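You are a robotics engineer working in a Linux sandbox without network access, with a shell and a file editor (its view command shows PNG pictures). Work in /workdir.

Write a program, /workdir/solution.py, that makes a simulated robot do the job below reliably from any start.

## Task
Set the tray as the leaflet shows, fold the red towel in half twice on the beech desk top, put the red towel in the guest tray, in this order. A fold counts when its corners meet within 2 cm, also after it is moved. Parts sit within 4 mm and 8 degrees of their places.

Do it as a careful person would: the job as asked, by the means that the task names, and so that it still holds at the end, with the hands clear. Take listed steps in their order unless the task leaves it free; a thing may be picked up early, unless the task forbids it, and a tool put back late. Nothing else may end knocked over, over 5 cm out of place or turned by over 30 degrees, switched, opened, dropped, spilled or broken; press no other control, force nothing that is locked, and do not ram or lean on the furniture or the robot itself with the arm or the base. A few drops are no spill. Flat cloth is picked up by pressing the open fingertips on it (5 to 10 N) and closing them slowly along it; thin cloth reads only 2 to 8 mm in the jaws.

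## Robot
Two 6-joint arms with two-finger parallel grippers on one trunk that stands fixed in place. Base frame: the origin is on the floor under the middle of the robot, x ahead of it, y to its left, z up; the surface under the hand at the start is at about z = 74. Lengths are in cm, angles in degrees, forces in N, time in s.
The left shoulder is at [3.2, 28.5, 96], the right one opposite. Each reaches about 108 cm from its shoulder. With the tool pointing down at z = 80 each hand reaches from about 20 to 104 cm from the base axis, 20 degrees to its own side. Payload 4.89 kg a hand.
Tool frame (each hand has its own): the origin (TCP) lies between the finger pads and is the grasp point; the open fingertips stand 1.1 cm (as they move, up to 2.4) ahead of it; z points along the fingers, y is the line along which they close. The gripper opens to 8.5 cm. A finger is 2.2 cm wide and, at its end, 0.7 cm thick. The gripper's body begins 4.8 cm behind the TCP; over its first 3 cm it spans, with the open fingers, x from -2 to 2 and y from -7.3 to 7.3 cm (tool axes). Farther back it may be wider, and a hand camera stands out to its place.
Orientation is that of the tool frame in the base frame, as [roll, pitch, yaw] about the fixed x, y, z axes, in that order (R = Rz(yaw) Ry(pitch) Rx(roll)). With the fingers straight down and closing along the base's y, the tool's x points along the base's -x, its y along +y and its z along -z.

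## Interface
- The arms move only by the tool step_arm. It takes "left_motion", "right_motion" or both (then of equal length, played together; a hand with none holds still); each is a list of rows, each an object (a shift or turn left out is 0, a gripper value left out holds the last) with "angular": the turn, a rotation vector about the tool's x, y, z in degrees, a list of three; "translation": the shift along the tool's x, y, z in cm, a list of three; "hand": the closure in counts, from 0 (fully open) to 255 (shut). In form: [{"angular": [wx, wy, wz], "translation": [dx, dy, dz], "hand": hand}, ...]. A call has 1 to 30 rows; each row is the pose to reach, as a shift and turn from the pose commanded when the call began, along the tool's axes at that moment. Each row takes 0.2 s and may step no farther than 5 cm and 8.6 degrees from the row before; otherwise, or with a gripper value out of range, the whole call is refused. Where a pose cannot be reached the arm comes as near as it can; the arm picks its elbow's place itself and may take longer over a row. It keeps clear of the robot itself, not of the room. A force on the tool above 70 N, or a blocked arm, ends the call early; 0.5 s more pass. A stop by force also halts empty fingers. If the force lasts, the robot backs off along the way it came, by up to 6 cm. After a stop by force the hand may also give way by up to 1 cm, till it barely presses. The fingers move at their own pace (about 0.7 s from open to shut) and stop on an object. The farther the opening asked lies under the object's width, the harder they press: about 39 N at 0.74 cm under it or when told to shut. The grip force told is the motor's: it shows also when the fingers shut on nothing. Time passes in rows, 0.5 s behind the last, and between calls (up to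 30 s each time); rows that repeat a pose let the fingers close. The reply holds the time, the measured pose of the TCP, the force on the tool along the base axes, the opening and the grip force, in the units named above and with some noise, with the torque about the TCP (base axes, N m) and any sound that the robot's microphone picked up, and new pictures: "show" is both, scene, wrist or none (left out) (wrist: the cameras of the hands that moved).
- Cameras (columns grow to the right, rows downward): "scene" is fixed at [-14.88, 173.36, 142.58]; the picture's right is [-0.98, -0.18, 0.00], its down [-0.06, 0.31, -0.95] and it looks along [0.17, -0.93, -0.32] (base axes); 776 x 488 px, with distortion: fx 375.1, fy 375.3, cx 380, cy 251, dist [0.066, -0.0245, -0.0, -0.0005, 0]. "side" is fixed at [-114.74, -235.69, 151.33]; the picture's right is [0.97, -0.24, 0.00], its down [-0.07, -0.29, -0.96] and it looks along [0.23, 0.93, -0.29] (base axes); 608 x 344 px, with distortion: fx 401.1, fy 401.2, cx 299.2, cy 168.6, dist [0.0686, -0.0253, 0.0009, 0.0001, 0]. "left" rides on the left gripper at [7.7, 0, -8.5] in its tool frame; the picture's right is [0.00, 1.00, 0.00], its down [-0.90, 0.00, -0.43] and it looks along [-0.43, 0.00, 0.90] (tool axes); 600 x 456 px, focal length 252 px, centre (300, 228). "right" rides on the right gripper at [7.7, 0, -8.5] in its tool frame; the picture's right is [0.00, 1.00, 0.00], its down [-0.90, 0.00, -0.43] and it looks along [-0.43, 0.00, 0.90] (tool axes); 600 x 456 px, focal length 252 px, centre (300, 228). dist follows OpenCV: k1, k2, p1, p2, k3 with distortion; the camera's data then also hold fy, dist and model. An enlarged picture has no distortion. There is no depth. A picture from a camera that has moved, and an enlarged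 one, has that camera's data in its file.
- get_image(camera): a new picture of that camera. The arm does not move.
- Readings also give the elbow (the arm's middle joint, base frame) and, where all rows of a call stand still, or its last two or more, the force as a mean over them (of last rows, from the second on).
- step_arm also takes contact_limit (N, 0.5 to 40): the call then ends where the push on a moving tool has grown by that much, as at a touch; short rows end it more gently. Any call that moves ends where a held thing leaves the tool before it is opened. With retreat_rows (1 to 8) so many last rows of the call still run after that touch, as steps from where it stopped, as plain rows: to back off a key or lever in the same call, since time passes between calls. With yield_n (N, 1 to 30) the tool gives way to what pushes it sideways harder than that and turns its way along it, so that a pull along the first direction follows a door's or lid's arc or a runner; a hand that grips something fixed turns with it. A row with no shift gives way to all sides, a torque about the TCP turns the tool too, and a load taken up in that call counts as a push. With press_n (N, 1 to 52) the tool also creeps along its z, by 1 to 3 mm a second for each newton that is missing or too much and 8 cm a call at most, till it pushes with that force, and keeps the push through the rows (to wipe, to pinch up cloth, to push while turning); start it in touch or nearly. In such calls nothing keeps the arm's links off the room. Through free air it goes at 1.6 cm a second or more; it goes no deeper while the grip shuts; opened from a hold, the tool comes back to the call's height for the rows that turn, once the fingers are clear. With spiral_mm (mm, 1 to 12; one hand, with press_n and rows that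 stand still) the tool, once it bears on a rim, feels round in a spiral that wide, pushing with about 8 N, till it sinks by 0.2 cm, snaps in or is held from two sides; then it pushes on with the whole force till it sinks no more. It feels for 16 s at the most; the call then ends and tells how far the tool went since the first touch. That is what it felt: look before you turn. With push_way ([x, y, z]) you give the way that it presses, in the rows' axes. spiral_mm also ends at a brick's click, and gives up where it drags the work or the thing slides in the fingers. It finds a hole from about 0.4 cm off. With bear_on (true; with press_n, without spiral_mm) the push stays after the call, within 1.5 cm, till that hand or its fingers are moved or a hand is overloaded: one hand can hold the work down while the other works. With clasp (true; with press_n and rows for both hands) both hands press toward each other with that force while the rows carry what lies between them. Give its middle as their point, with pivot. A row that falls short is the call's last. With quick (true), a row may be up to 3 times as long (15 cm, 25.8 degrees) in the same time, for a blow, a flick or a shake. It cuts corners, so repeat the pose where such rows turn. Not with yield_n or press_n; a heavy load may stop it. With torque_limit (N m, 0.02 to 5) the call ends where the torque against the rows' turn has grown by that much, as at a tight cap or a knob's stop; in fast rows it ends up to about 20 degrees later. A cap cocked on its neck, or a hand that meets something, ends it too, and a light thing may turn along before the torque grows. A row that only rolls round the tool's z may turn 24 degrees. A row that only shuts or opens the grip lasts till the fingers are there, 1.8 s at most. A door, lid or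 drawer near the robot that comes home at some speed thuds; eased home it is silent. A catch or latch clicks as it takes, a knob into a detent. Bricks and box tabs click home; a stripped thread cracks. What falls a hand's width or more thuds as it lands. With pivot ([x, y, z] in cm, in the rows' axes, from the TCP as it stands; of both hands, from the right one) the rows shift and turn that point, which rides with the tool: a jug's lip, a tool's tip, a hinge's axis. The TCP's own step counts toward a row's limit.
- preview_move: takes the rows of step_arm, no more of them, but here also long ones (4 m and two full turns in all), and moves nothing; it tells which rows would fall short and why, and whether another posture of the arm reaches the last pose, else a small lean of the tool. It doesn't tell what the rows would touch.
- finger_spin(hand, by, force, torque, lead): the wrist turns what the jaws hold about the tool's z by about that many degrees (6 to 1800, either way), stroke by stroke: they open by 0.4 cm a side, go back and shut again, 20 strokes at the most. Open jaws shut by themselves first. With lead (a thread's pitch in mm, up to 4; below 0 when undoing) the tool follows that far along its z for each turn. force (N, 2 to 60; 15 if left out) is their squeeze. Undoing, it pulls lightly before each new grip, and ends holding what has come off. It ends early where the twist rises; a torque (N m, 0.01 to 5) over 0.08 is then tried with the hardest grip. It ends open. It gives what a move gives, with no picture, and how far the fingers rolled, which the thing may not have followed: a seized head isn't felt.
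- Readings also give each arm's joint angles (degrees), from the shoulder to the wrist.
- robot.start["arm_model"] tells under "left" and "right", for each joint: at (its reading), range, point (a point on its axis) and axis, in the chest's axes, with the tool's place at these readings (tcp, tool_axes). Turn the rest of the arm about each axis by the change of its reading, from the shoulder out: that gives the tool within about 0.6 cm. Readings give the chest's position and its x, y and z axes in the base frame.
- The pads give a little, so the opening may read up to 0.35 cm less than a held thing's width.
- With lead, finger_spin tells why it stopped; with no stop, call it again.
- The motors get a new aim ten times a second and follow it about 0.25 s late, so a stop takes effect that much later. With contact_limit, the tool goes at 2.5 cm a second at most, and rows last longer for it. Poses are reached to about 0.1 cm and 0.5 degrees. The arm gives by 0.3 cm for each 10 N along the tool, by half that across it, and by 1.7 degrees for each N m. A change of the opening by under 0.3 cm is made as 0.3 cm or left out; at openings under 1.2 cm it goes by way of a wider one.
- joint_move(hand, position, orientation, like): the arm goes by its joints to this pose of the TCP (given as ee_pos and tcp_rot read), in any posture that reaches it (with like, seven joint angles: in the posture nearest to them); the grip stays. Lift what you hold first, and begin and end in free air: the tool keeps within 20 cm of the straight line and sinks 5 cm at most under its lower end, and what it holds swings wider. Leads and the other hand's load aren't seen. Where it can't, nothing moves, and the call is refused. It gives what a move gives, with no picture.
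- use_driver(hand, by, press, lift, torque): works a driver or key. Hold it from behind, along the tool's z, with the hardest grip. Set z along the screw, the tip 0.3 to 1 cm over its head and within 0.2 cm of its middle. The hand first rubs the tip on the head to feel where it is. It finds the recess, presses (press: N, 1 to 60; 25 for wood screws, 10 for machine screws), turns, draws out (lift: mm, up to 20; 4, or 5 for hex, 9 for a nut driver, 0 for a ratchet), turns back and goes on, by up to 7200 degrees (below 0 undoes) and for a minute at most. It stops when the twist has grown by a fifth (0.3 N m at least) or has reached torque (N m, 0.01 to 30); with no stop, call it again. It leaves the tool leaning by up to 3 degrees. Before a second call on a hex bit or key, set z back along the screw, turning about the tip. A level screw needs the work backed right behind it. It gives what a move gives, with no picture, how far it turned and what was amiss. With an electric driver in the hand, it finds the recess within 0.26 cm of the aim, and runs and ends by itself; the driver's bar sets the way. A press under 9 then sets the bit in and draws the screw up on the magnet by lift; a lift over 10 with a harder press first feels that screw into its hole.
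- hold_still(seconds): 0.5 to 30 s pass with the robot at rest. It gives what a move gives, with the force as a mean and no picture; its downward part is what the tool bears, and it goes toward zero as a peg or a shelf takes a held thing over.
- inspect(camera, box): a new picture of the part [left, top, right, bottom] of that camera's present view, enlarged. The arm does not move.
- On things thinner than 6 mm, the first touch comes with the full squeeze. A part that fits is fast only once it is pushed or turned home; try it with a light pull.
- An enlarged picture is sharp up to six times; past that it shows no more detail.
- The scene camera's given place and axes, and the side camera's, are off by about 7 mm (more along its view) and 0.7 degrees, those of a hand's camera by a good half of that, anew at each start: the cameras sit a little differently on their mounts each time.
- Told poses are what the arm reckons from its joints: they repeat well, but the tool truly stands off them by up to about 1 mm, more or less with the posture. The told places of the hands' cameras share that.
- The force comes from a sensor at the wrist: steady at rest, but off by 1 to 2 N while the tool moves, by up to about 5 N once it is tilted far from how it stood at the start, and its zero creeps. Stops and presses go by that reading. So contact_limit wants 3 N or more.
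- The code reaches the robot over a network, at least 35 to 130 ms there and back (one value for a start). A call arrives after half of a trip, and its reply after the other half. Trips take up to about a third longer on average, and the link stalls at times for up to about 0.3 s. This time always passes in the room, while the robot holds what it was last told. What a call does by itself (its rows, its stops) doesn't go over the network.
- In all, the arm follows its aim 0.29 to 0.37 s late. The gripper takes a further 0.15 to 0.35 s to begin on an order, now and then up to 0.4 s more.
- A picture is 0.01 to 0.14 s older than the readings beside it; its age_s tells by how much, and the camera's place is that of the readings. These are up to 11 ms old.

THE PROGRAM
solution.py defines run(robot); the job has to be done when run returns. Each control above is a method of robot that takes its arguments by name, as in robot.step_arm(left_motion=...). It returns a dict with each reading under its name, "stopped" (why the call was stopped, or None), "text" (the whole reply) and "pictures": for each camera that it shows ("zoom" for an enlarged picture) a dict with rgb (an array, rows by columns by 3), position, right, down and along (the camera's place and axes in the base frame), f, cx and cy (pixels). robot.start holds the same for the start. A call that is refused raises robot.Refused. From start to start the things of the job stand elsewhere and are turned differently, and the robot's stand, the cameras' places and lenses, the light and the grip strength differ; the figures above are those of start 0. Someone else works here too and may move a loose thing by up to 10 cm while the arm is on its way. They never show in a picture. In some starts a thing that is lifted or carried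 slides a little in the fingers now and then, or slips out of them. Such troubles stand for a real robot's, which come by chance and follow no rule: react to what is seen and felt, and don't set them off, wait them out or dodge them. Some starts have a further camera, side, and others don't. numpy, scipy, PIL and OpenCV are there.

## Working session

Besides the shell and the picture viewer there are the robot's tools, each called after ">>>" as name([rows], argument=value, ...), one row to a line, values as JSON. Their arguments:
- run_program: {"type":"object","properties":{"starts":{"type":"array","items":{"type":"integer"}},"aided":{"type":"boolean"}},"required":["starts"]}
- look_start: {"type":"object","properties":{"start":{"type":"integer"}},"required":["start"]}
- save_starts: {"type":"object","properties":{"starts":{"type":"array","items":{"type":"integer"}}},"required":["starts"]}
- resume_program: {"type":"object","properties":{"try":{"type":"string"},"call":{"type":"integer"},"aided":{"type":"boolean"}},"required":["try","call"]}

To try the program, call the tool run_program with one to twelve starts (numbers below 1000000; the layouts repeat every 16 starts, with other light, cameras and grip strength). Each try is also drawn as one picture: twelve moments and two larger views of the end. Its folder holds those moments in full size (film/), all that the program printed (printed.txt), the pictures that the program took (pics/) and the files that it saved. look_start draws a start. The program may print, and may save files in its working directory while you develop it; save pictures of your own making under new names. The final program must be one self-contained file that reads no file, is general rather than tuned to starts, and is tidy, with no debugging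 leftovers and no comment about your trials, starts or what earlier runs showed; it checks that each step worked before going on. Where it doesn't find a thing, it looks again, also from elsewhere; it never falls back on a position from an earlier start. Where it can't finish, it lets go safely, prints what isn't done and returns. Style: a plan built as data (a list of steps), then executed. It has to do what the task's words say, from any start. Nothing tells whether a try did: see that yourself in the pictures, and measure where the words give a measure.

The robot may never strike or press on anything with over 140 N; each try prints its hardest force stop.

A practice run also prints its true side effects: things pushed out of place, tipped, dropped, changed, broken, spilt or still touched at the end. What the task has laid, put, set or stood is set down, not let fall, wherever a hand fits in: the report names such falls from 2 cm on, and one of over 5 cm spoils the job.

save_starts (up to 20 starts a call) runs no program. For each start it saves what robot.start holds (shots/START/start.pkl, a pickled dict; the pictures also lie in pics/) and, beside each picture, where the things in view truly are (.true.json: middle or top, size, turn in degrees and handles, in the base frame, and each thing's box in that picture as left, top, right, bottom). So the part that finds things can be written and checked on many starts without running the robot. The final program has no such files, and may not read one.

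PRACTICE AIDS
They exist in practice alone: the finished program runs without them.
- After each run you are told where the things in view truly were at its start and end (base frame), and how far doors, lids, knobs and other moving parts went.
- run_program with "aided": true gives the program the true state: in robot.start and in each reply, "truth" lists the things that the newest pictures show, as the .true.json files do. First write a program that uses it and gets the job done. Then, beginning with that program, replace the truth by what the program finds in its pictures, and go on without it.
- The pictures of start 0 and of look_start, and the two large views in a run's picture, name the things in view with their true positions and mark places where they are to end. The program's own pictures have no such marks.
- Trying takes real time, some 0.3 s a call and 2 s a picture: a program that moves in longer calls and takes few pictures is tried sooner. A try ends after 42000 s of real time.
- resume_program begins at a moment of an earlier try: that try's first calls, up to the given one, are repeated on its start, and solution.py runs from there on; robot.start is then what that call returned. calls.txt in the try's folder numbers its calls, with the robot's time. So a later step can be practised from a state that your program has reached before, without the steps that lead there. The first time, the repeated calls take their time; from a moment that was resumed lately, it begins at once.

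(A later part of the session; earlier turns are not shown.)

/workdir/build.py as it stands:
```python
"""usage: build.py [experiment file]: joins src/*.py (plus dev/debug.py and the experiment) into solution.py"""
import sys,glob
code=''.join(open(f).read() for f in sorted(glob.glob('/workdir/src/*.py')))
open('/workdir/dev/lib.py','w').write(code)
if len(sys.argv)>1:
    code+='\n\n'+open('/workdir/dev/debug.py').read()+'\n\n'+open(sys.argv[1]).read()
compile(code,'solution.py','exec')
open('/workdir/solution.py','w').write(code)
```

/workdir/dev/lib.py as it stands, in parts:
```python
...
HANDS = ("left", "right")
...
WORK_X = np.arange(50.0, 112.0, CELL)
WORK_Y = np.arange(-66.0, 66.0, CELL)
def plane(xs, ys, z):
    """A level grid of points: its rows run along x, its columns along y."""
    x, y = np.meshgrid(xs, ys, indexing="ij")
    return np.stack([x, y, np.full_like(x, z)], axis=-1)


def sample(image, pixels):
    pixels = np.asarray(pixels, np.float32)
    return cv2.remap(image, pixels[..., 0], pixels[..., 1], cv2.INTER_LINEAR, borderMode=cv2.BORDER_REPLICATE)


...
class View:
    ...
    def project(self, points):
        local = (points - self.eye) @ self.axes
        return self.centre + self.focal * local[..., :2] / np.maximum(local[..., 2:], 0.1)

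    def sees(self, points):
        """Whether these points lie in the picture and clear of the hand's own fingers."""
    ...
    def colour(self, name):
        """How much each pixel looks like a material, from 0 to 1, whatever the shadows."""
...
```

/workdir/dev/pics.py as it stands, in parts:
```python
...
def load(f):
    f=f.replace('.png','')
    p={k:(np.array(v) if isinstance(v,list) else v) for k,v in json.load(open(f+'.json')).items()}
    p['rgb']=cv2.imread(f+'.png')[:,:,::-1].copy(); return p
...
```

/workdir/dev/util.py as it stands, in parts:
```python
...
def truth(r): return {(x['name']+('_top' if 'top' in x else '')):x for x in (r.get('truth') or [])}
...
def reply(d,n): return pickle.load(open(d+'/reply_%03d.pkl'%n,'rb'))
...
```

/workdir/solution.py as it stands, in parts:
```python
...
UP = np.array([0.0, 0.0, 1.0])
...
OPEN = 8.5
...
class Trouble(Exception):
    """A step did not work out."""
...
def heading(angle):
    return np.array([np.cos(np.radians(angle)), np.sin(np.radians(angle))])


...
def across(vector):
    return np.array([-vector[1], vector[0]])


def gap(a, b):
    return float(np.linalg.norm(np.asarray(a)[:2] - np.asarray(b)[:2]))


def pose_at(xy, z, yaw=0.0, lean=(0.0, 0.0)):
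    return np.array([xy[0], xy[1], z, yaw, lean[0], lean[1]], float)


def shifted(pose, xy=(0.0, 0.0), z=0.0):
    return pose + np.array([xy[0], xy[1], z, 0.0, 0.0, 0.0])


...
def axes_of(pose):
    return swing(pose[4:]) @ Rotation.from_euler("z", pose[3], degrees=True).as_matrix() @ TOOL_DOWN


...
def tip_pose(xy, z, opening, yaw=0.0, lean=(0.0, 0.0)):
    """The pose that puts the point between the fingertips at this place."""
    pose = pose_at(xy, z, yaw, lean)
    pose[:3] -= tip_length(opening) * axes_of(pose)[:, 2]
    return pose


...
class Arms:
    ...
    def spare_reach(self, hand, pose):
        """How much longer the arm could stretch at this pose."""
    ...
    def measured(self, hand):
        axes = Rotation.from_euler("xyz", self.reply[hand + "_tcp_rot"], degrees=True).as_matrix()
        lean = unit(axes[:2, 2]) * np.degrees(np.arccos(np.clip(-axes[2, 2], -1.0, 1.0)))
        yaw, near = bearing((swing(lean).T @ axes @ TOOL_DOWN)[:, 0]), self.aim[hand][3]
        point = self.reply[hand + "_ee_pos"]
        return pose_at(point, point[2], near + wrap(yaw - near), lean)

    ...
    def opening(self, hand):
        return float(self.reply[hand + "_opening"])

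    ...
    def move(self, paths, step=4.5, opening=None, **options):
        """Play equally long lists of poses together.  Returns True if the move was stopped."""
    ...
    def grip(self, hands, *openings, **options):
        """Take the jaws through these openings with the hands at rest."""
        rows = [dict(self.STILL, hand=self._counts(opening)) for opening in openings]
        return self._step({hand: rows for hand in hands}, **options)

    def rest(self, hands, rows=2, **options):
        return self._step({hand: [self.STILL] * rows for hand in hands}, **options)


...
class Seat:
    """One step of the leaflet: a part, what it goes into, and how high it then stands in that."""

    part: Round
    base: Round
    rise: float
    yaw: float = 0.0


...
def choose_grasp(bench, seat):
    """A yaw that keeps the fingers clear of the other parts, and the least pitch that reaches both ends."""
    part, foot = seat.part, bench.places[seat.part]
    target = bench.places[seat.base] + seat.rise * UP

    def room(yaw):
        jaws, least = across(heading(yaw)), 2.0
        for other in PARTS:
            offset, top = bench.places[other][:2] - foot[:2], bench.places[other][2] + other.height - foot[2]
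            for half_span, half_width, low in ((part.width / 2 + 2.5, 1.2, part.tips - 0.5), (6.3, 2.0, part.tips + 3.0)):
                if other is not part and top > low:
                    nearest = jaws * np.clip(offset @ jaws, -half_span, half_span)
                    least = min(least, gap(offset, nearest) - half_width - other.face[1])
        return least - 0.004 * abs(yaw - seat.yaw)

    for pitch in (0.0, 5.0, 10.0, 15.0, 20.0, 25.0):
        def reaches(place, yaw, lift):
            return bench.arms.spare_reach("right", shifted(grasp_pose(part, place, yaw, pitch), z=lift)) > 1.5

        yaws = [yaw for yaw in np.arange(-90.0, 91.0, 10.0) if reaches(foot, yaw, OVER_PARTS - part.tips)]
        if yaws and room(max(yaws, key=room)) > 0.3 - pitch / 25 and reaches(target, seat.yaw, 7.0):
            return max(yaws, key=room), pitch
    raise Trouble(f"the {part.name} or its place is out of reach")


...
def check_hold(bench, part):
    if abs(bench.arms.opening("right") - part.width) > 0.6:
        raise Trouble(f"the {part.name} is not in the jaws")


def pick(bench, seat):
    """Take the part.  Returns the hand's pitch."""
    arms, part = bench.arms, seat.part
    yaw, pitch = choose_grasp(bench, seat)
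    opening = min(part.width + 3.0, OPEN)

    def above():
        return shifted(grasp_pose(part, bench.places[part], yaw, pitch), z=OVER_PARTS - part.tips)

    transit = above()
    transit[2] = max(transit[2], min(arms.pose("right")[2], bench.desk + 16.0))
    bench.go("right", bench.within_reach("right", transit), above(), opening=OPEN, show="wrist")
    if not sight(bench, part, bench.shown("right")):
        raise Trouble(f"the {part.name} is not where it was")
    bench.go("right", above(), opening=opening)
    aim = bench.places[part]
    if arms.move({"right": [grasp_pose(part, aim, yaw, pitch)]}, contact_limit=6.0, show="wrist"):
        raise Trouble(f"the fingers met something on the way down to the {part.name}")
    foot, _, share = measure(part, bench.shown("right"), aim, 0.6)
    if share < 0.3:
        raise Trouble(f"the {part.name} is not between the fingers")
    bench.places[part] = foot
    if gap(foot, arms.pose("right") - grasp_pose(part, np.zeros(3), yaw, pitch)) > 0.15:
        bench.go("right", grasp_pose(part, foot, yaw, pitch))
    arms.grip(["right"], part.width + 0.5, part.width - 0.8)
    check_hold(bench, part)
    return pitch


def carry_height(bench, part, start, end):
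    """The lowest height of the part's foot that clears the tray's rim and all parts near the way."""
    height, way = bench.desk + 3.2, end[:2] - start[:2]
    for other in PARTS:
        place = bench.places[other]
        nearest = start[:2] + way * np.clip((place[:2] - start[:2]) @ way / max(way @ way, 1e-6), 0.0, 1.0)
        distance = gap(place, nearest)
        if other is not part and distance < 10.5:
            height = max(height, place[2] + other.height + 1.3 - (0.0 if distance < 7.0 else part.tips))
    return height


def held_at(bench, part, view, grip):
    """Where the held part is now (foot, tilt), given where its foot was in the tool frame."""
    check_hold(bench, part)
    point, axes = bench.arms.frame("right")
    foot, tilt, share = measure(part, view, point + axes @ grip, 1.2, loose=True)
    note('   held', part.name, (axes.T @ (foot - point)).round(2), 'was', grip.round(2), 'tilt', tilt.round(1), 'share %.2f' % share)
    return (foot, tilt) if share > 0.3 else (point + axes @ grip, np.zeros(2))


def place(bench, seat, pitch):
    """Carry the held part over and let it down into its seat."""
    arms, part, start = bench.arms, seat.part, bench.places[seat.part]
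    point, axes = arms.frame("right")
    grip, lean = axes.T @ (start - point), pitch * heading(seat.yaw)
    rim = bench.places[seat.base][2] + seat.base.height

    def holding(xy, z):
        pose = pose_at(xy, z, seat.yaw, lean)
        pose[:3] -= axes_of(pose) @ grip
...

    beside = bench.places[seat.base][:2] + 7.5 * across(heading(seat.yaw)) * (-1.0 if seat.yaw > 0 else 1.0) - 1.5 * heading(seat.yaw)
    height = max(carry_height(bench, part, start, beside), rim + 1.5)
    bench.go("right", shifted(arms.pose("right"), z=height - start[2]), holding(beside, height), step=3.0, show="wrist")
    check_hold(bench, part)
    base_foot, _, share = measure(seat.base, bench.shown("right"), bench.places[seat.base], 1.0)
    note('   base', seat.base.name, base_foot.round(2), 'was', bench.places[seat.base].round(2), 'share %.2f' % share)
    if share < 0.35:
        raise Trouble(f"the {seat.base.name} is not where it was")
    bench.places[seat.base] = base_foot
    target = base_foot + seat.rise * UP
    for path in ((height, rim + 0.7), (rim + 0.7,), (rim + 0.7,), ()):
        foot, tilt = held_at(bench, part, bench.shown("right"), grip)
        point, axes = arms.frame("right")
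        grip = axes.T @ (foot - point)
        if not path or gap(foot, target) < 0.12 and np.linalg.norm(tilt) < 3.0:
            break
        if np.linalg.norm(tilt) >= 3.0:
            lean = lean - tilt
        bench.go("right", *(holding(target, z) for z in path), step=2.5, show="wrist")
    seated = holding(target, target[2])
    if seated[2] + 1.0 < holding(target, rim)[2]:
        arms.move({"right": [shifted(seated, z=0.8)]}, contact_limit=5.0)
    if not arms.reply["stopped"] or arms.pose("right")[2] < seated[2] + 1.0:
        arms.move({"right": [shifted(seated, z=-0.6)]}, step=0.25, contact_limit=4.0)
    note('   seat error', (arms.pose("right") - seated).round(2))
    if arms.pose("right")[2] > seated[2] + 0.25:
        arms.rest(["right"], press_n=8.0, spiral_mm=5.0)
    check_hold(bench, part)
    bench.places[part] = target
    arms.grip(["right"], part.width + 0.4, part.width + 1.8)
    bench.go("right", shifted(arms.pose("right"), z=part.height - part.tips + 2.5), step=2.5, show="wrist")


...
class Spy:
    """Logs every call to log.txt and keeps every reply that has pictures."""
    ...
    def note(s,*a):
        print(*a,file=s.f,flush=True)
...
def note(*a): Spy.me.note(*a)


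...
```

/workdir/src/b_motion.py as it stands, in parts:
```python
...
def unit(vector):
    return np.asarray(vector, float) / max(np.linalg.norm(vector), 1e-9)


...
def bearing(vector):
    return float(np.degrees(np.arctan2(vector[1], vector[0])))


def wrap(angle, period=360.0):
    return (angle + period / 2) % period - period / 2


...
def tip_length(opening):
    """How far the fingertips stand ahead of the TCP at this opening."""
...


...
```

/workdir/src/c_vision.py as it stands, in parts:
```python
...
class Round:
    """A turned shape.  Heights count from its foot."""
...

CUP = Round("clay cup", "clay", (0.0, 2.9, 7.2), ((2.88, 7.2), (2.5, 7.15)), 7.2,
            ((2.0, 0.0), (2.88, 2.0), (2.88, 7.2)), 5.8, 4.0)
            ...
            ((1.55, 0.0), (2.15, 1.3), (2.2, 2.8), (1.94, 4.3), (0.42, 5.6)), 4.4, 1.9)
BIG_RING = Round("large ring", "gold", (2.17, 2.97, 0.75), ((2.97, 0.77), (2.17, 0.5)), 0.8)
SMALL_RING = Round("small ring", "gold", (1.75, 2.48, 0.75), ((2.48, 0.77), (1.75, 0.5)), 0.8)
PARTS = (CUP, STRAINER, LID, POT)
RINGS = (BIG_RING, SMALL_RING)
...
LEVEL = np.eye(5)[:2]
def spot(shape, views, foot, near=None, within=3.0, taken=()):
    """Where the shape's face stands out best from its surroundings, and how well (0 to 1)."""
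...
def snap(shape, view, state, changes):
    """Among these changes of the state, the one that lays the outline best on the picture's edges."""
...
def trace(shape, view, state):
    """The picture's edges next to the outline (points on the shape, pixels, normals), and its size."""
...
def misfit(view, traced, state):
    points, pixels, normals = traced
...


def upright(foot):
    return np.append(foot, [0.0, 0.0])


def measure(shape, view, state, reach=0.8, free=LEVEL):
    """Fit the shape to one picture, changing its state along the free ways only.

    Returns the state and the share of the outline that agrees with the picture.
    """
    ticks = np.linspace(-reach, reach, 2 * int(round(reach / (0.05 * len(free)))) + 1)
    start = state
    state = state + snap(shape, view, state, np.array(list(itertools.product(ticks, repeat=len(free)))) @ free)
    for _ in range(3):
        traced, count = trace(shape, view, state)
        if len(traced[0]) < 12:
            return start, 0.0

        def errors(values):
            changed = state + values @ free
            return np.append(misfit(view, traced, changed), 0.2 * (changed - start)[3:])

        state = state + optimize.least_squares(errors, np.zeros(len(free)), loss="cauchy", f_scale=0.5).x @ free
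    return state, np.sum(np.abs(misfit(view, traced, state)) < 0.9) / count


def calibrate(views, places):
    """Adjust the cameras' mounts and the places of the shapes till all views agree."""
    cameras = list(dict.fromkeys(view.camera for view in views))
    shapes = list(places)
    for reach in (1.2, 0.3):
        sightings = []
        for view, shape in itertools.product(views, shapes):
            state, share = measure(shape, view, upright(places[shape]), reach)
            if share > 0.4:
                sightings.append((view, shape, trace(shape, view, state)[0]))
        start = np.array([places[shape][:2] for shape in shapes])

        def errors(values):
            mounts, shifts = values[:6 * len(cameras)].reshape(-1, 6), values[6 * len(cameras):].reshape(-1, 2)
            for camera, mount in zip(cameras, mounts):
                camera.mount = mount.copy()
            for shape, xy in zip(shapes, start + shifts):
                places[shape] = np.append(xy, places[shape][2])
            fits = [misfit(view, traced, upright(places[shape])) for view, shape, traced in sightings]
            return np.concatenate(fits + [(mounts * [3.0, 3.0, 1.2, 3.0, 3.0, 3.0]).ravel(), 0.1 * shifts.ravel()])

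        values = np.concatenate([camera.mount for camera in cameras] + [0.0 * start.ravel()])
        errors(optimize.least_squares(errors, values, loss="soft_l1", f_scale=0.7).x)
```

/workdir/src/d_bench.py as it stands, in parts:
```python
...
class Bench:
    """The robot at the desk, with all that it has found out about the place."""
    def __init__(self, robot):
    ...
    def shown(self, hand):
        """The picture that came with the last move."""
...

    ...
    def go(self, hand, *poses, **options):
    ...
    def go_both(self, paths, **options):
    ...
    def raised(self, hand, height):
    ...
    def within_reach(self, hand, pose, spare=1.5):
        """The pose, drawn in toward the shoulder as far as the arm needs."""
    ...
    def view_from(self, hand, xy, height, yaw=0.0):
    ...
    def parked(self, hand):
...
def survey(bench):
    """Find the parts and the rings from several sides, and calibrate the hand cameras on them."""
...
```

View /workdir/view/a.png

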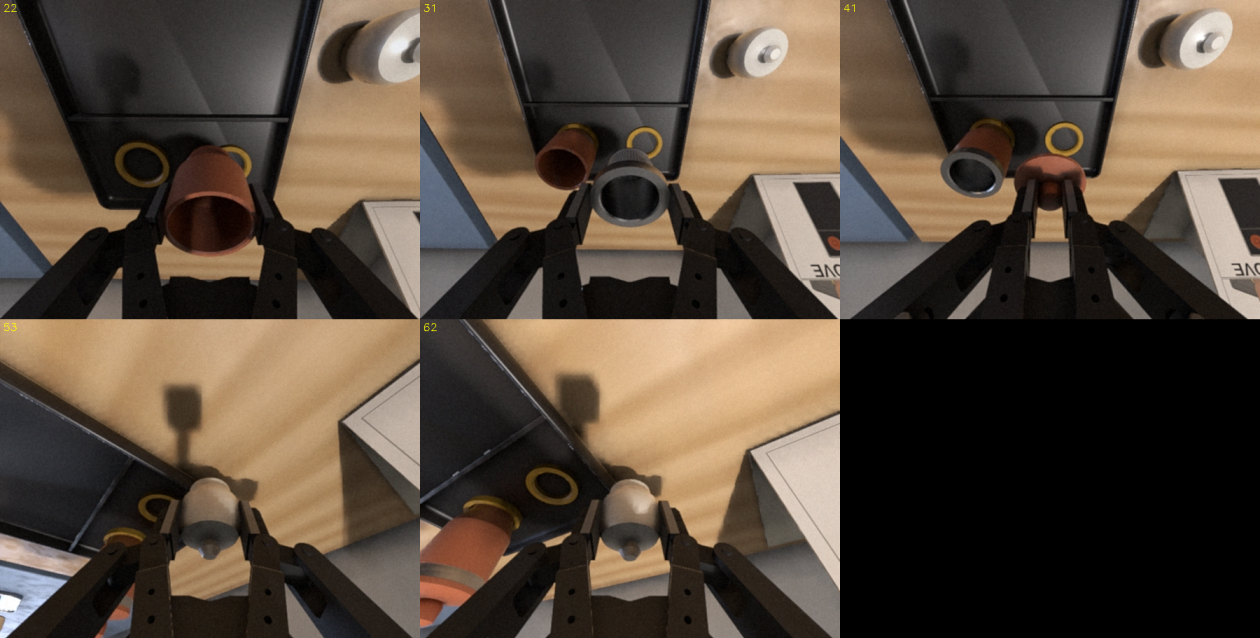

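```bash
cd /workdir && python - <<'E'
s=open('src/c_vision.py').read()
a=s.index('CUP = Round('); b=s.index('BIG_RING = Round(')
s=s[:a]+'''CUP = Round("clay cup", "clay", (0.0, 2.9, 7.2), ((2.89, 7.2), (2.5, 7.14)), 7.2,
            ((2.0, 0.0), (2.8, 1.95), (2.89, 7.2)), 5.8, 4.0)
STRAINER = Round("tea strainer", "grey", (0.0, 2.9, 4.9), ((2.93, 4.8), (2.18, 4.7)), 4.9,
                 ((2.0, 0.05), (2.93, 4.8)), 5.8, 4.15)
LID = Round("clay lid", "clay", (0.0, 2.9, 1.1), ((2.89, 1.13), (1.0, 2.84)), 3.0, ((2.87, 0.83), (2.89, 1.13)), 2.0, 1.45)
POT = Round("sugar pot", "grey", (0.0, 2.2, 3.8), ((1.93, 4.25),), 5.6,
            ((1.63, 0.0), (2.18, 1.35), (2.22, 3.0), (1.93, 4.25), (0.4, 5.57)), 4.4, 1.9)
'''+s[b:]
a=s.index('def measure('); b=s.index('def calibrate(')
s=s[:a]+'''def measure(shape, view, state, reach=0.8, ways=LEVEL):
    """Fit the shape to one picture: its new state, and the share of its outline that agrees.

    It is sought along the given ways of changing the state, and then fitted along these and level.
    """
    ticks = np.linspace(-reach, reach, 2 * int(round(reach / (0.05 * len(ways)))) + 1)
    start, free = state, np.vstack([LEVEL, ways[np.any(ways[:, 2:], axis=1)]])
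    state = state + snap(shape, view, state, np.array(list(itertools.product(ticks, repeat=len(ways)))) @ ways)
    for _ in range(3):
        traced, count = trace(shape, view, state)
        if len(traced[0]) < 12:
            return start, 0.0

        def errors(values):
            changed = state + values @ free
            return np.append(misfit(view, traced, changed), (changed - start)[2:] * [2.0, 0.2, 0.2])

        state = state + optimize.least_squares(errors, np.zeros(len(free)), loss="cauchy", f_scale=0.5).x @ free
    return state, np.sum(np.abs(misfit(view, traced, state)) < 0.9) / count


'''+s[b:]
open('src/c_vision.py','w').write(s)
E
cat > src/e_tray.py <<'E'


# ---------------------------------------------------------------- setting the tray

@dataclass(frozen=True)
class Seat:
    """One step of the leaflet: a part, what it goes into, and how high it then stands in that."""

    part: Round
    base: Round
    rise: float
    yaw: float = 0.0


@dataclass
class Hold:
    """How a part sits in the right hand: its foot in the tool frame, and the pitch that stands it upright."""

    foot: np.ndarray
    pitch: float

    def pose(self, xy, z, yaw):
        pose = pose_at(xy, z, yaw, self.pitch * heading(yaw))
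        pose[:3] -= axes_of(pose) @ self.foot
        return pose

    def state(self, pose):
        return np.append(pose[:3] + axes_of(pose) @ self.foot, pose[4:] - self.pitch * heading(pose[3]))


OVER_PARTS = CUP.height + 1.6
BESIDE_SEAT = np.array([-1.5, 7.5, 0.0])


def grasp_pose(part, foot, yaw, pitch):
    return tip_pose(foot, foot[2] + part.tips, part.width, yaw, pitch * heading(yaw))


def choose_grasp(bench, seat):
    """A yaw that keeps the fingers clear of the other parts, and the least pitch that reaches both ends."""
    part, foot = seat.part, bench.places[seat.part]
    target = bench.places[seat.base] + seat.rise * UP

    def room(yaw):
        jaws, least = across(heading(yaw)), 2.0
        for other in PARTS:
            offset, top = bench.places[other][:2] - foot[:2], bench.places[other][2] + other.height - foot[2]
            for half_span, half_width, low in ((part.width / 2 + 2.5, 1.2, part.tips - 0.5), (6.3, 2.0, part.tips + 3.0)):
                if other is not part and top > low:
                    nearest = jaws * np.clip(offset @ jaws, -half_span, half_span)
                    least = min(least, gap(offset, nearest) - half_width - other.face[1])
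        return least - 0.004 * abs(yaw - seat.yaw)

    for pitch in (0.0, 5.0, 10.0, 15.0, 20.0, 25.0):
        def reaches(place, yaw, lift):
            return bench.arms.spare_reach("right", shifted(grasp_pose(part, place, yaw, pitch), z=lift)) > 1.5

        yaws = [yaw for yaw in np.arange(-90.0, 91.0, 10.0) if reaches(foot, yaw, OVER_PARTS - part.tips)]
        roomy = yaws and room(max(yaws, key=room)) > 0.3 - pitch / 25
        if roomy and reaches(target, seat.yaw, 7.0) and reaches(target + BESIDE_SEAT, 0.0, 7.0):
            return max(yaws, key=room), pitch
    raise Trouble(f"the {part.name} or its place is out of reach")


def sight(bench, shape, view, within):
    """The shape's foot as a close view shows it, at most so far from where it was; None if it is not there."""
    was = bench.places[shape]
    others = [place for other, place in bench.places.items() if other.colour == shape.colour and gap(place, was) > 4.0]
    guess, score = spot(shape, [view], was[2], near=was, within=within, taken=others)
    fits = [measure(shape, view, upright(foot), 0.7) for foot in ([was, guess] if score > 0.2 else [was])]
    state, share = max(fits, key=lambda fit: fit[1])
    note('   sight', shape.name, state[:3].round(2), 'was', was.round(2), 'share %.2f score %.2f' % (share, score))
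    return state[:3] if share > 0.38 else None


def find_again(bench, part):
    """Look over the desk and the tray, from more than one side, for a part that is not where it was."""
    others = [bench.places[other] for other in PARTS if other is not part and other.colour == part.colour]
    views = []
    for xy, yaw in (((78.0, -25.0), 0.0), ((74.0, -4.0), 20.0), ((70.0, -45.0), -20.0)):
        views.append(bench.view_from("right", xy, 32.0, yaw))
        foot, score = spot(part, views, bench.desk, taken=others)
        share = max(measure(part, view, upright(foot), 0.8)[1] for view in views)
        note('   find_again', part.name, foot.round(2), 'share %.2f score %.2f' % (share, score))
        if score > 0.3 and share > 0.45:
            bench.places[part] = foot
            return
    raise Trouble(f"the {part.name} is not to be found")


def check_hold(bench, part):
    if abs(bench.arms.opening("right") - part.width) > 0.6:
        raise Trouble(f"the {part.name} is not in the jaws")


def pick(bench, seat):
    """Take the part, and return how it is held."""
    arms, part = bench.arms, seat.part
    for _ in range(4):
        aim, (yaw, pitch) = bench.places[part], choose_grasp(bench, seat)
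        above = shifted(grasp_pose(part, aim, yaw, pitch), z=OVER_PARTS - part.tips)
        transit = shifted(above, z=max(0.0, min(arms.pose("right")[2], bench.desk + 16.0) - above[2]))
        bench.go("right", bench.within_reach("right", transit), above, opening=OPEN, show="wrist")
        foot = sight(bench, part, bench.shown("right"), 11.0)
        if foot is None:
            raise Trouble(f"the {part.name} is not where it was")
        bench.places[part] = foot
        if gap(foot, aim) < 1.0:
            break
    above = shifted(above, foot - aim)
    bench.go("right", above, opening=min(part.width + 3.0, OPEN))
    if arms.move({"right": [grasp_pose(part, foot, yaw, pitch)]}, contact_limit=6.0, show="wrist"):
        raise Trouble(f"the fingers met something on the way down to the {part.name}")
    state, share = measure(part, bench.shown("right"), upright(foot), 0.6)
    note('   between', (state[:3] - foot).round(2), 'share %.2f' % share)
    if share < 0.25:
        raise Trouble(f"the {part.name} is not between the fingers")
    if gap(state, foot) > 0.25:
        foot = bench.places[part] = state[:3]
        bench.go("right", grasp_pose(part, foot, yaw, pitch))
    arms.grip(["right"], part.width + 0.5, part.width - 0.8)
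    check_hold(bench, part)
    pose = arms.measured("right")
    return Hold(axes_of(pose).T @ (foot - pose[:3]) * [1.0, 0.0, 1.0], pitch)


def carry_height(bench, part, start, end):
    """The lowest height of the part's foot that clears the tray's rim and all parts near the way."""
    height, way = bench.desk + 3.2, end[:2] - start[:2]
    for other in PARTS:
        place = bench.places[other]
        nearest = start[:2] + way * np.clip((place[:2] - start[:2]) @ way / max(way @ way, 1e-6), 0.0, 1.0)
        distance = gap(place, nearest)
        if other is not part and distance < 10.5:
            height = max(height, place[2] + other.height + 1.3 - (0.0 if distance < 7.0 else part.tips))
    return height


def has_slid(bench, part, hold):
    """See in the newest picture whether the part has slid or swung in the fingers; if so, update the hold."""
    check_hold(bench, part)
    pose, view = bench.arms.measured("right"), bench.shown("right")
    ahead, expected = heading(pose[3]), hold.state(pose)
    ways = np.array([[*ahead, 0.0, 0.0, 0.0], [0.0, 0.0, 1.0, 0.0, 0.0], [*(0.26 * part.tips * ahead), 0.0, *(15.0 * ahead)]])
    state, share = measure(part, view, expected, 0.2)
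    loose, loose_share = measure(part, view, expected, 1.2, ways)
    note('   held', part.name, (state - expected).round(2), '%.2f' % share, (loose - expected).round(2), '%.2f' % loose_share)
    if loose_share > 1.3 * share + 0.05:
        state, share = loose, loose_share
    if share < 0.25 or np.linalg.norm((state - expected) * [1.0, 1.0, 0.6, 0.06, 0.06]) < 0.25:
        return False
    hold.foot = axes_of(pose).T @ (state[:3] - pose[:3]) * [1.0, 0.0, 1.0]
    hold.pitch = float((pose[4:] - state[3:]) @ ahead)
    return True


def sight_base(bench, seat, hold, height):
    """Hold the part beside its seat and see where that is.  The tray's other things move with it."""
    for lift in (0.0, 6.0, 12.0):
        was = bench.places[seat.base]
        pose = bench.within_reach("right", hold.pose(was + BESIDE_SEAT, height + lift, 0.0), 0.5)
        bench.go("right", pose, step=3.0, show="wrist")
        has_slid(bench, seat.part, hold)
        foot = sight(bench, seat.base, bench.shown("right"), 2.0 + lift)
        if foot is not None:
            for shape in RINGS + tuple(bench.seated):
                bench.places[shape] = bench.places[shape] + (foot - was)
            return
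    raise Trouble(f"the {seat.base.name} is not where it was")


def place(bench, seat, hold):
    """Carry the held part over and let it down into its seat."""
    arms, part, start = bench.arms, seat.part, bench.places[seat.part]
    rim = bench.places[seat.base][2] + seat.base.height
    height = carry_height(bench, part, start, bench.places[seat.base] + BESIDE_SEAT)
    bench.go("right", shifted(arms.pose("right"), z=height - start[2]), step=3.0)
    height = max(height, rim + 1.5)
    for attempt in range(3):
        sight_base(bench, seat, hold, height)
        target = bench.places[seat.base] + seat.rise * UP
        bench.go("right", *(hold.pose(target, z, seat.yaw) for z in (height, rim + 0.9)), step=2.5, show="wrist")
        if has_slid(bench, part, hold):
            bench.go("right", hold.pose(target, rim + 0.9, seat.yaw), step=2.5)
        seated = hold.pose(target, target[2], seat.yaw)
        if not (target[2] + 1.0 < rim and arms.move({"right": [shifted(seated, z=0.8)]}, contact_limit=4.0)):
            arms.move({"right": [shifted(seated, z=-0.8)]}, step=0.25, contact_limit=3.5)
        check_hold(bench, part)
        note('   seat error', (arms.pose("right") - seated).round(2))
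        if arms.pose("right")[2] < seated[2] + 0.3:
            break
        if attempt == 2:
            arms.rest(["right"], press_n=6.0, spiral_mm=4.0)
        else:
            bench.go("right", hold.pose(target, height, seat.yaw), step=2.5)
    bench.places[part] = hold.state(arms.pose("right"))[:3]
    release(bench, part)


def release(bench, part):
    bench.arms.grip(["right"], part.width + 0.4, part.width + 1.8)
    bench.go("right", shifted(bench.arms.pose("right"), z=part.height - part.tips + 2.5), step=2.5, show="wrist")


def put_back(bench, part, hold, foot):
    """Stand a held part on the desk again where it came from."""
    yaw, high = bench.arms.pose("right")[3], bench.desk + 12.0
    bench.go("right", bench.raised("right", 12.0 + hold.foot[2]), *(hold.pose(foot, z, yaw) for z in (high, foot[2] + 2.0)), step=3.0)
    bench.arms.move({"right": [hold.pose(foot, foot[2] - 1.0, yaw)]}, step=0.25, contact_limit=4.0)
    bench.places[part] = foot
    release(bench, part)


def is_seated(bench, seat, view):
    target = upright(bench.places[seat.base] + seat.rise * UP)
    state, share = measure(seat.part, view, target, 0.5)
    loose, loose_share = measure(seat.part, view, state, 0.2, np.diag([1.0, 1.0, 1.0, 10.0, 10.0])[2:])
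    note('   seated?', seat.part.name, (state - target).round(2), '%.2f' % share, (loose - target).round(2), '%.2f' % loose_share)
    if share > 0.3:
        bench.places[seat.part] = state[:3]
    return share > 0.4 and gap(state, target) < 0.35 and np.linalg.norm(loose[3:]) < 6.0


def set_part(bench, seat):
    """Seat one part, and see that it sits."""
    part = seat.part
    for _ in range(5):
        hold = None
        try:
            hold = pick(bench, seat)
            source = bench.places[part]
            place(bench, seat, hold)
            if is_seated(bench, seat, bench.shown("right")):
                bench.seated.append(part)
                return
        except Trouble as trouble:
            print("once more:", trouble)
            if hold and abs(bench.arms.opening("right") - part.width) < 0.6:
                put_back(bench, part, hold, source)
            else:
                bench.go("right", bench.raised("right", 17.0), opening=OPEN)
                find_again(bench, part)
    raise Trouble(f"the {part.name} could not be seated")
E
cat > dev/e_tray.py <<'E'
SEATS = (Seat(CUP, BIG_RING, 0.0), Seat(STRAINER, CUP, 3.2), Seat(LID, STRAINER, 4.3), Seat(POT, SMALL_RING, 0.0, -45.0))
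def dump(bench):
    pickle.dump(dict(desk=bench.desk,places={s.name:p for s,p in bench.places.items()},cams={h:(c.mount,c.tint) for h,c in bench.cameras.items()},wood=bench.wood),open('state.pkl','wb'))
def tray(robot):
    bench=Bench(robot)
    survey(bench); dump(bench)
    note('desk',bench.desk,{s.name:p.round(2).tolist() for s,p in bench.places.items()},[c.mount.round(2) for c in bench.cameras.values()])
    try:
        for seat in SEATS: set_part(bench,seat)
    except Trouble as t: print('FAILED',t)
    bench.go('right',bench.raised('right',17),bench.parked('right'),show='wrist')
    dump(bench); note('TRAY DONE')
    return bench
def run(robot):
    tray(Spy(robot))
E
grep -n "arms.pose(\"right\")\[2\] - tip" src/d_bench.py; python build.py dev/e_tray.py; cat runs/004_start0/solution.py | tail -40
```

```text
96:        bench.desk = arms.pose("right")[2] - tip_length(OPEN) + 0.3 * give
import sys; sys.path.insert(0,'/workdir/dev')
from base import *
def run(robot):
    b=B(robot); T=truth(robot.start)
    C=np.array(T['red towel']['own_corners'])
    c=C[3]
    d=np.array([np.cos(np.radians(-50)),np.sin(np.radians(-50)),0])
    R=rz(-50+90)@DOWN
    p=c+2.5*d
    b.go('left',[p[0],p[1],82],R,hand=counts(4.5))
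    b.go('left',[p[0],p[1],77.5],R,show='wrist')
    b.go('left',[p[0],p[1],75],R,contact_limit=4,step=0.5); print(b.last['text'])
    z=dict(translation=[0,0,0],angular=[0,0,0])
    b.raw('left',[z]*4,press_n=7,show='wrist'); print(b.last['text'])
    b.raw('left',[dict(z,hand=int(h)) for h in np.linspace(counts(4.5),255,12)]+[z]*3,press_n=7,show='wrist'); print(b.last['text'])
    towel(b.last)
    b.go('left',[p[0],p[1],82],R,step=1.5,show='wrist')
    towel(b.last)
    b.go('left',[p[0],p[1]-12,100],R,step=2.5)
    towel(b.last)
    b.go('left',[72,22,122],R,step=2.5,show='wrist')
    towel(b.last)
    b.go('right',[66,-12,104],rz(80)@ry(-64)@DOWN,show='both')
    towel(b.last)
    b.zoom('right',[72,22,100],25)
```

```bash
cd /workdir && python - <<'E'
s=open('src/d_bench.py').read()
s=s.replace('bench.desk = arms.pose("right")[2] - tip_length(OPEN)','bench.desk = arms.measured("right")[2] - tip_length(OPEN)')
open('src/d_bench.py','w').write(s)
s=open('dev/e_tray.py').read()
open('dev/common.py','w').write(s[:s.index('def run(')])
s=open('build.py').read()
s=s.replace("+'\\n\\n'+open(sys.argv[1])","+'\\n\\n'+open('/workdir/dev/common.py').read()+'\\n\\n'+open(sys.argv[1])")
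open('build.py','w').write(s)
open('dev/e_tray.py','w').write("def run(robot):\n    tray(Spy(robot))\n")
E
cat >> dev/common.py <<'E'
def resume(robot,d):
    bench=Bench.__new__(Bench); st=pickle.load(open(d+'/state.pkl','rb'))
    if 'arm_model' not in robot.start:
        s0=pickle.load(open('/workdir/shots/0/start.pkl','rb')); robot.start=dict(s0,**robot.start)
    bench.__init__(robot); bench.desk=st['desk']; bench.wood=st['wood']
    for h,(m,t) in st['cams'].items(): bench.cameras[h].mount=m; bench.cameras[h].tint=t
    bench.places={s:st['places'][s.name] for s in PARTS+RINGS}; bench.seated=list(PARTS); dump(bench)
    return bench
def corners(): return np.array(Spy.me.truth['red towel']['own_corners'])
def tmask(view,desk):
    g=plane(WORK_X,WORK_Y,desk); m=(sample(view.colour('towel'),view.project(g))>0.5)&view.sees(g)
    return ndimage.binary_fill_holes(ndimage.binary_closing(m,iterations=3))
def inward(mask,c,r=4.5):
    g=plane(WORK_X,WORK_Y,0)[...,:2]; sel=mask&(np.linalg.norm(g-c[:2],axis=-1)<r)
    return unit(g[sel].mean(0)-c[:2]) if sel.any() else unit(g[mask].mean(0)-c[:2])
def xpinch(bench,spots,opening=4.5,press=7.0,show='wrist'):
    """spots: hand -> (xy,yaw)"""
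    a=bench.arms; H=list(spots)
    bench.go_both({h:[bench.within_reach(h,tip_pose(xy,bench.desk+9,opening,yaw),0.3),tip_pose(xy,bench.desk+1.6,opening,yaw)] for h,(xy,yaw) in spots.items()},opening=opening,show=show)
    a.rest(H,5,press_n=press)
    a.grip(H,*np.arange(opening-0.8,1.19,-0.8),0.0,press_n=press)
    note('   pinched',[(a.opening(h),a.reply[h+'_grasp_force']) for h in H])
E
cat > dev/e_t1.py <<'E'
def run(robot):
    robot=Spy(robot); bench=tray(robot); a=bench.arms; D=bench.desk
    variant=int(os.getcwd().split('start')[-1])%2
    v=bench.view_from('left',(74,27),40)
    C=corners(); m=tmask(v,D); d=inward(m,C[2])
    # final inward direction: -y (variant 0, top face up) or +y (variant 1)
    yaw=min((wrap(bearing(d)+s) for s in (90,-90)),key=abs)
    off=wrap(bearing(d)-yaw)
    end=wrap((-90 if variant==0 else 90)-off)
    if abs(end)>130:
        yaw=wrap(yaw+180); end=0.0
    note('inward',bearing(d),'yaw',yaw,'end',end)
    xpinch(bench,{'left':(C[2][:2]+2.5*d,yaw)})
    p=a.pose('left')
    bench.go('left',shifted(p,z=4),step=2,show='wrist')
    mid=plane(WORK_X,WORK_Y,0)[m].mean(0)
    bench.go('left',bench.within_reach('left',pose_at(mid,D+30,yaw)),pose_at((74,10),D+48,end),pose_at((74,-14),D+47,end),step=3,show='both')
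    bench.go('left',pose_at((74,-12),D+40,end),pose_at((74,0),D+24,end),pose_at((74,14),D+10,end),pose_at((74,27),D+4,end),step=2.5,show='wrist')
    v=bench.view_from('right',(70,-2),36,0)
    robot.inspect(camera='right',box=[200,60,600,364])
    C=corners(); m=tmask(v,D); d=inward(m,C[3])
    yaw2=min((wrap(bearing(d)+s) for s in (90,-90)),key=abs)
    p=a.pose('left')
    if gap(C[3],p)<20: note('close',gap(C[3],p))
    xpinch(bench,{'right':(C[3][:2]+2.5*d,yaw2)})
    bench.go('right',shifted(a.pose('right'),z=3),step=2,show='wrist')
    off2=wrap(bearing(d)-yaw2)
    # hang in front of the desk edge with the pads facing each other at 45 degrees
    yl=min((wrap(b-off) for b in (-135,-45)),key=abs); s=1 if abs(wrap(yl+off+135))<1 else -1
    yr=wrap((135 if s==1 else 45)-off2)
    if abs(yr)>130: yr=np.clip(yr,-130,130)
    note('yaws',yl,yr,s)
    def both(x,z,w=10.0): return {'left':pose_at((x,5+w),D+z,yl),'right':pose_at((x,5-w),D+z,yr)}
    def path(*ps): return {h:[bench.within_reach(h,p[h],0.5) for p in ps] for h in HANDS}
    bench.go_both(path(both(74,20,9),both(66,40,9.5)),step=3,show='both')
    bench.go_both(path(both(59,39,10)),step=2,show='wrist')
    bench.go_both(path(both(61,33),both(70,22),both(80,11),both(88,5),both(92,3.2)),step=2.5,show='both')
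    a.grip(HANDS,2.5,4.5)
    bench.go_both({h:[shifted(a.pose(h),z=6)] for h in HANDS},step=2)
    bench.go_both({'left':[bench.raised('left',16),pose_at((70,14),D+42)],'right':[bench.raised('right',16),bench.parked('right')]},opening=OPEN,show='wrist')
    robot.inspect(camera='left',box=[80,20,480,324])
E
python build.py dev/e_t1.py
```

```text
(no output)
```

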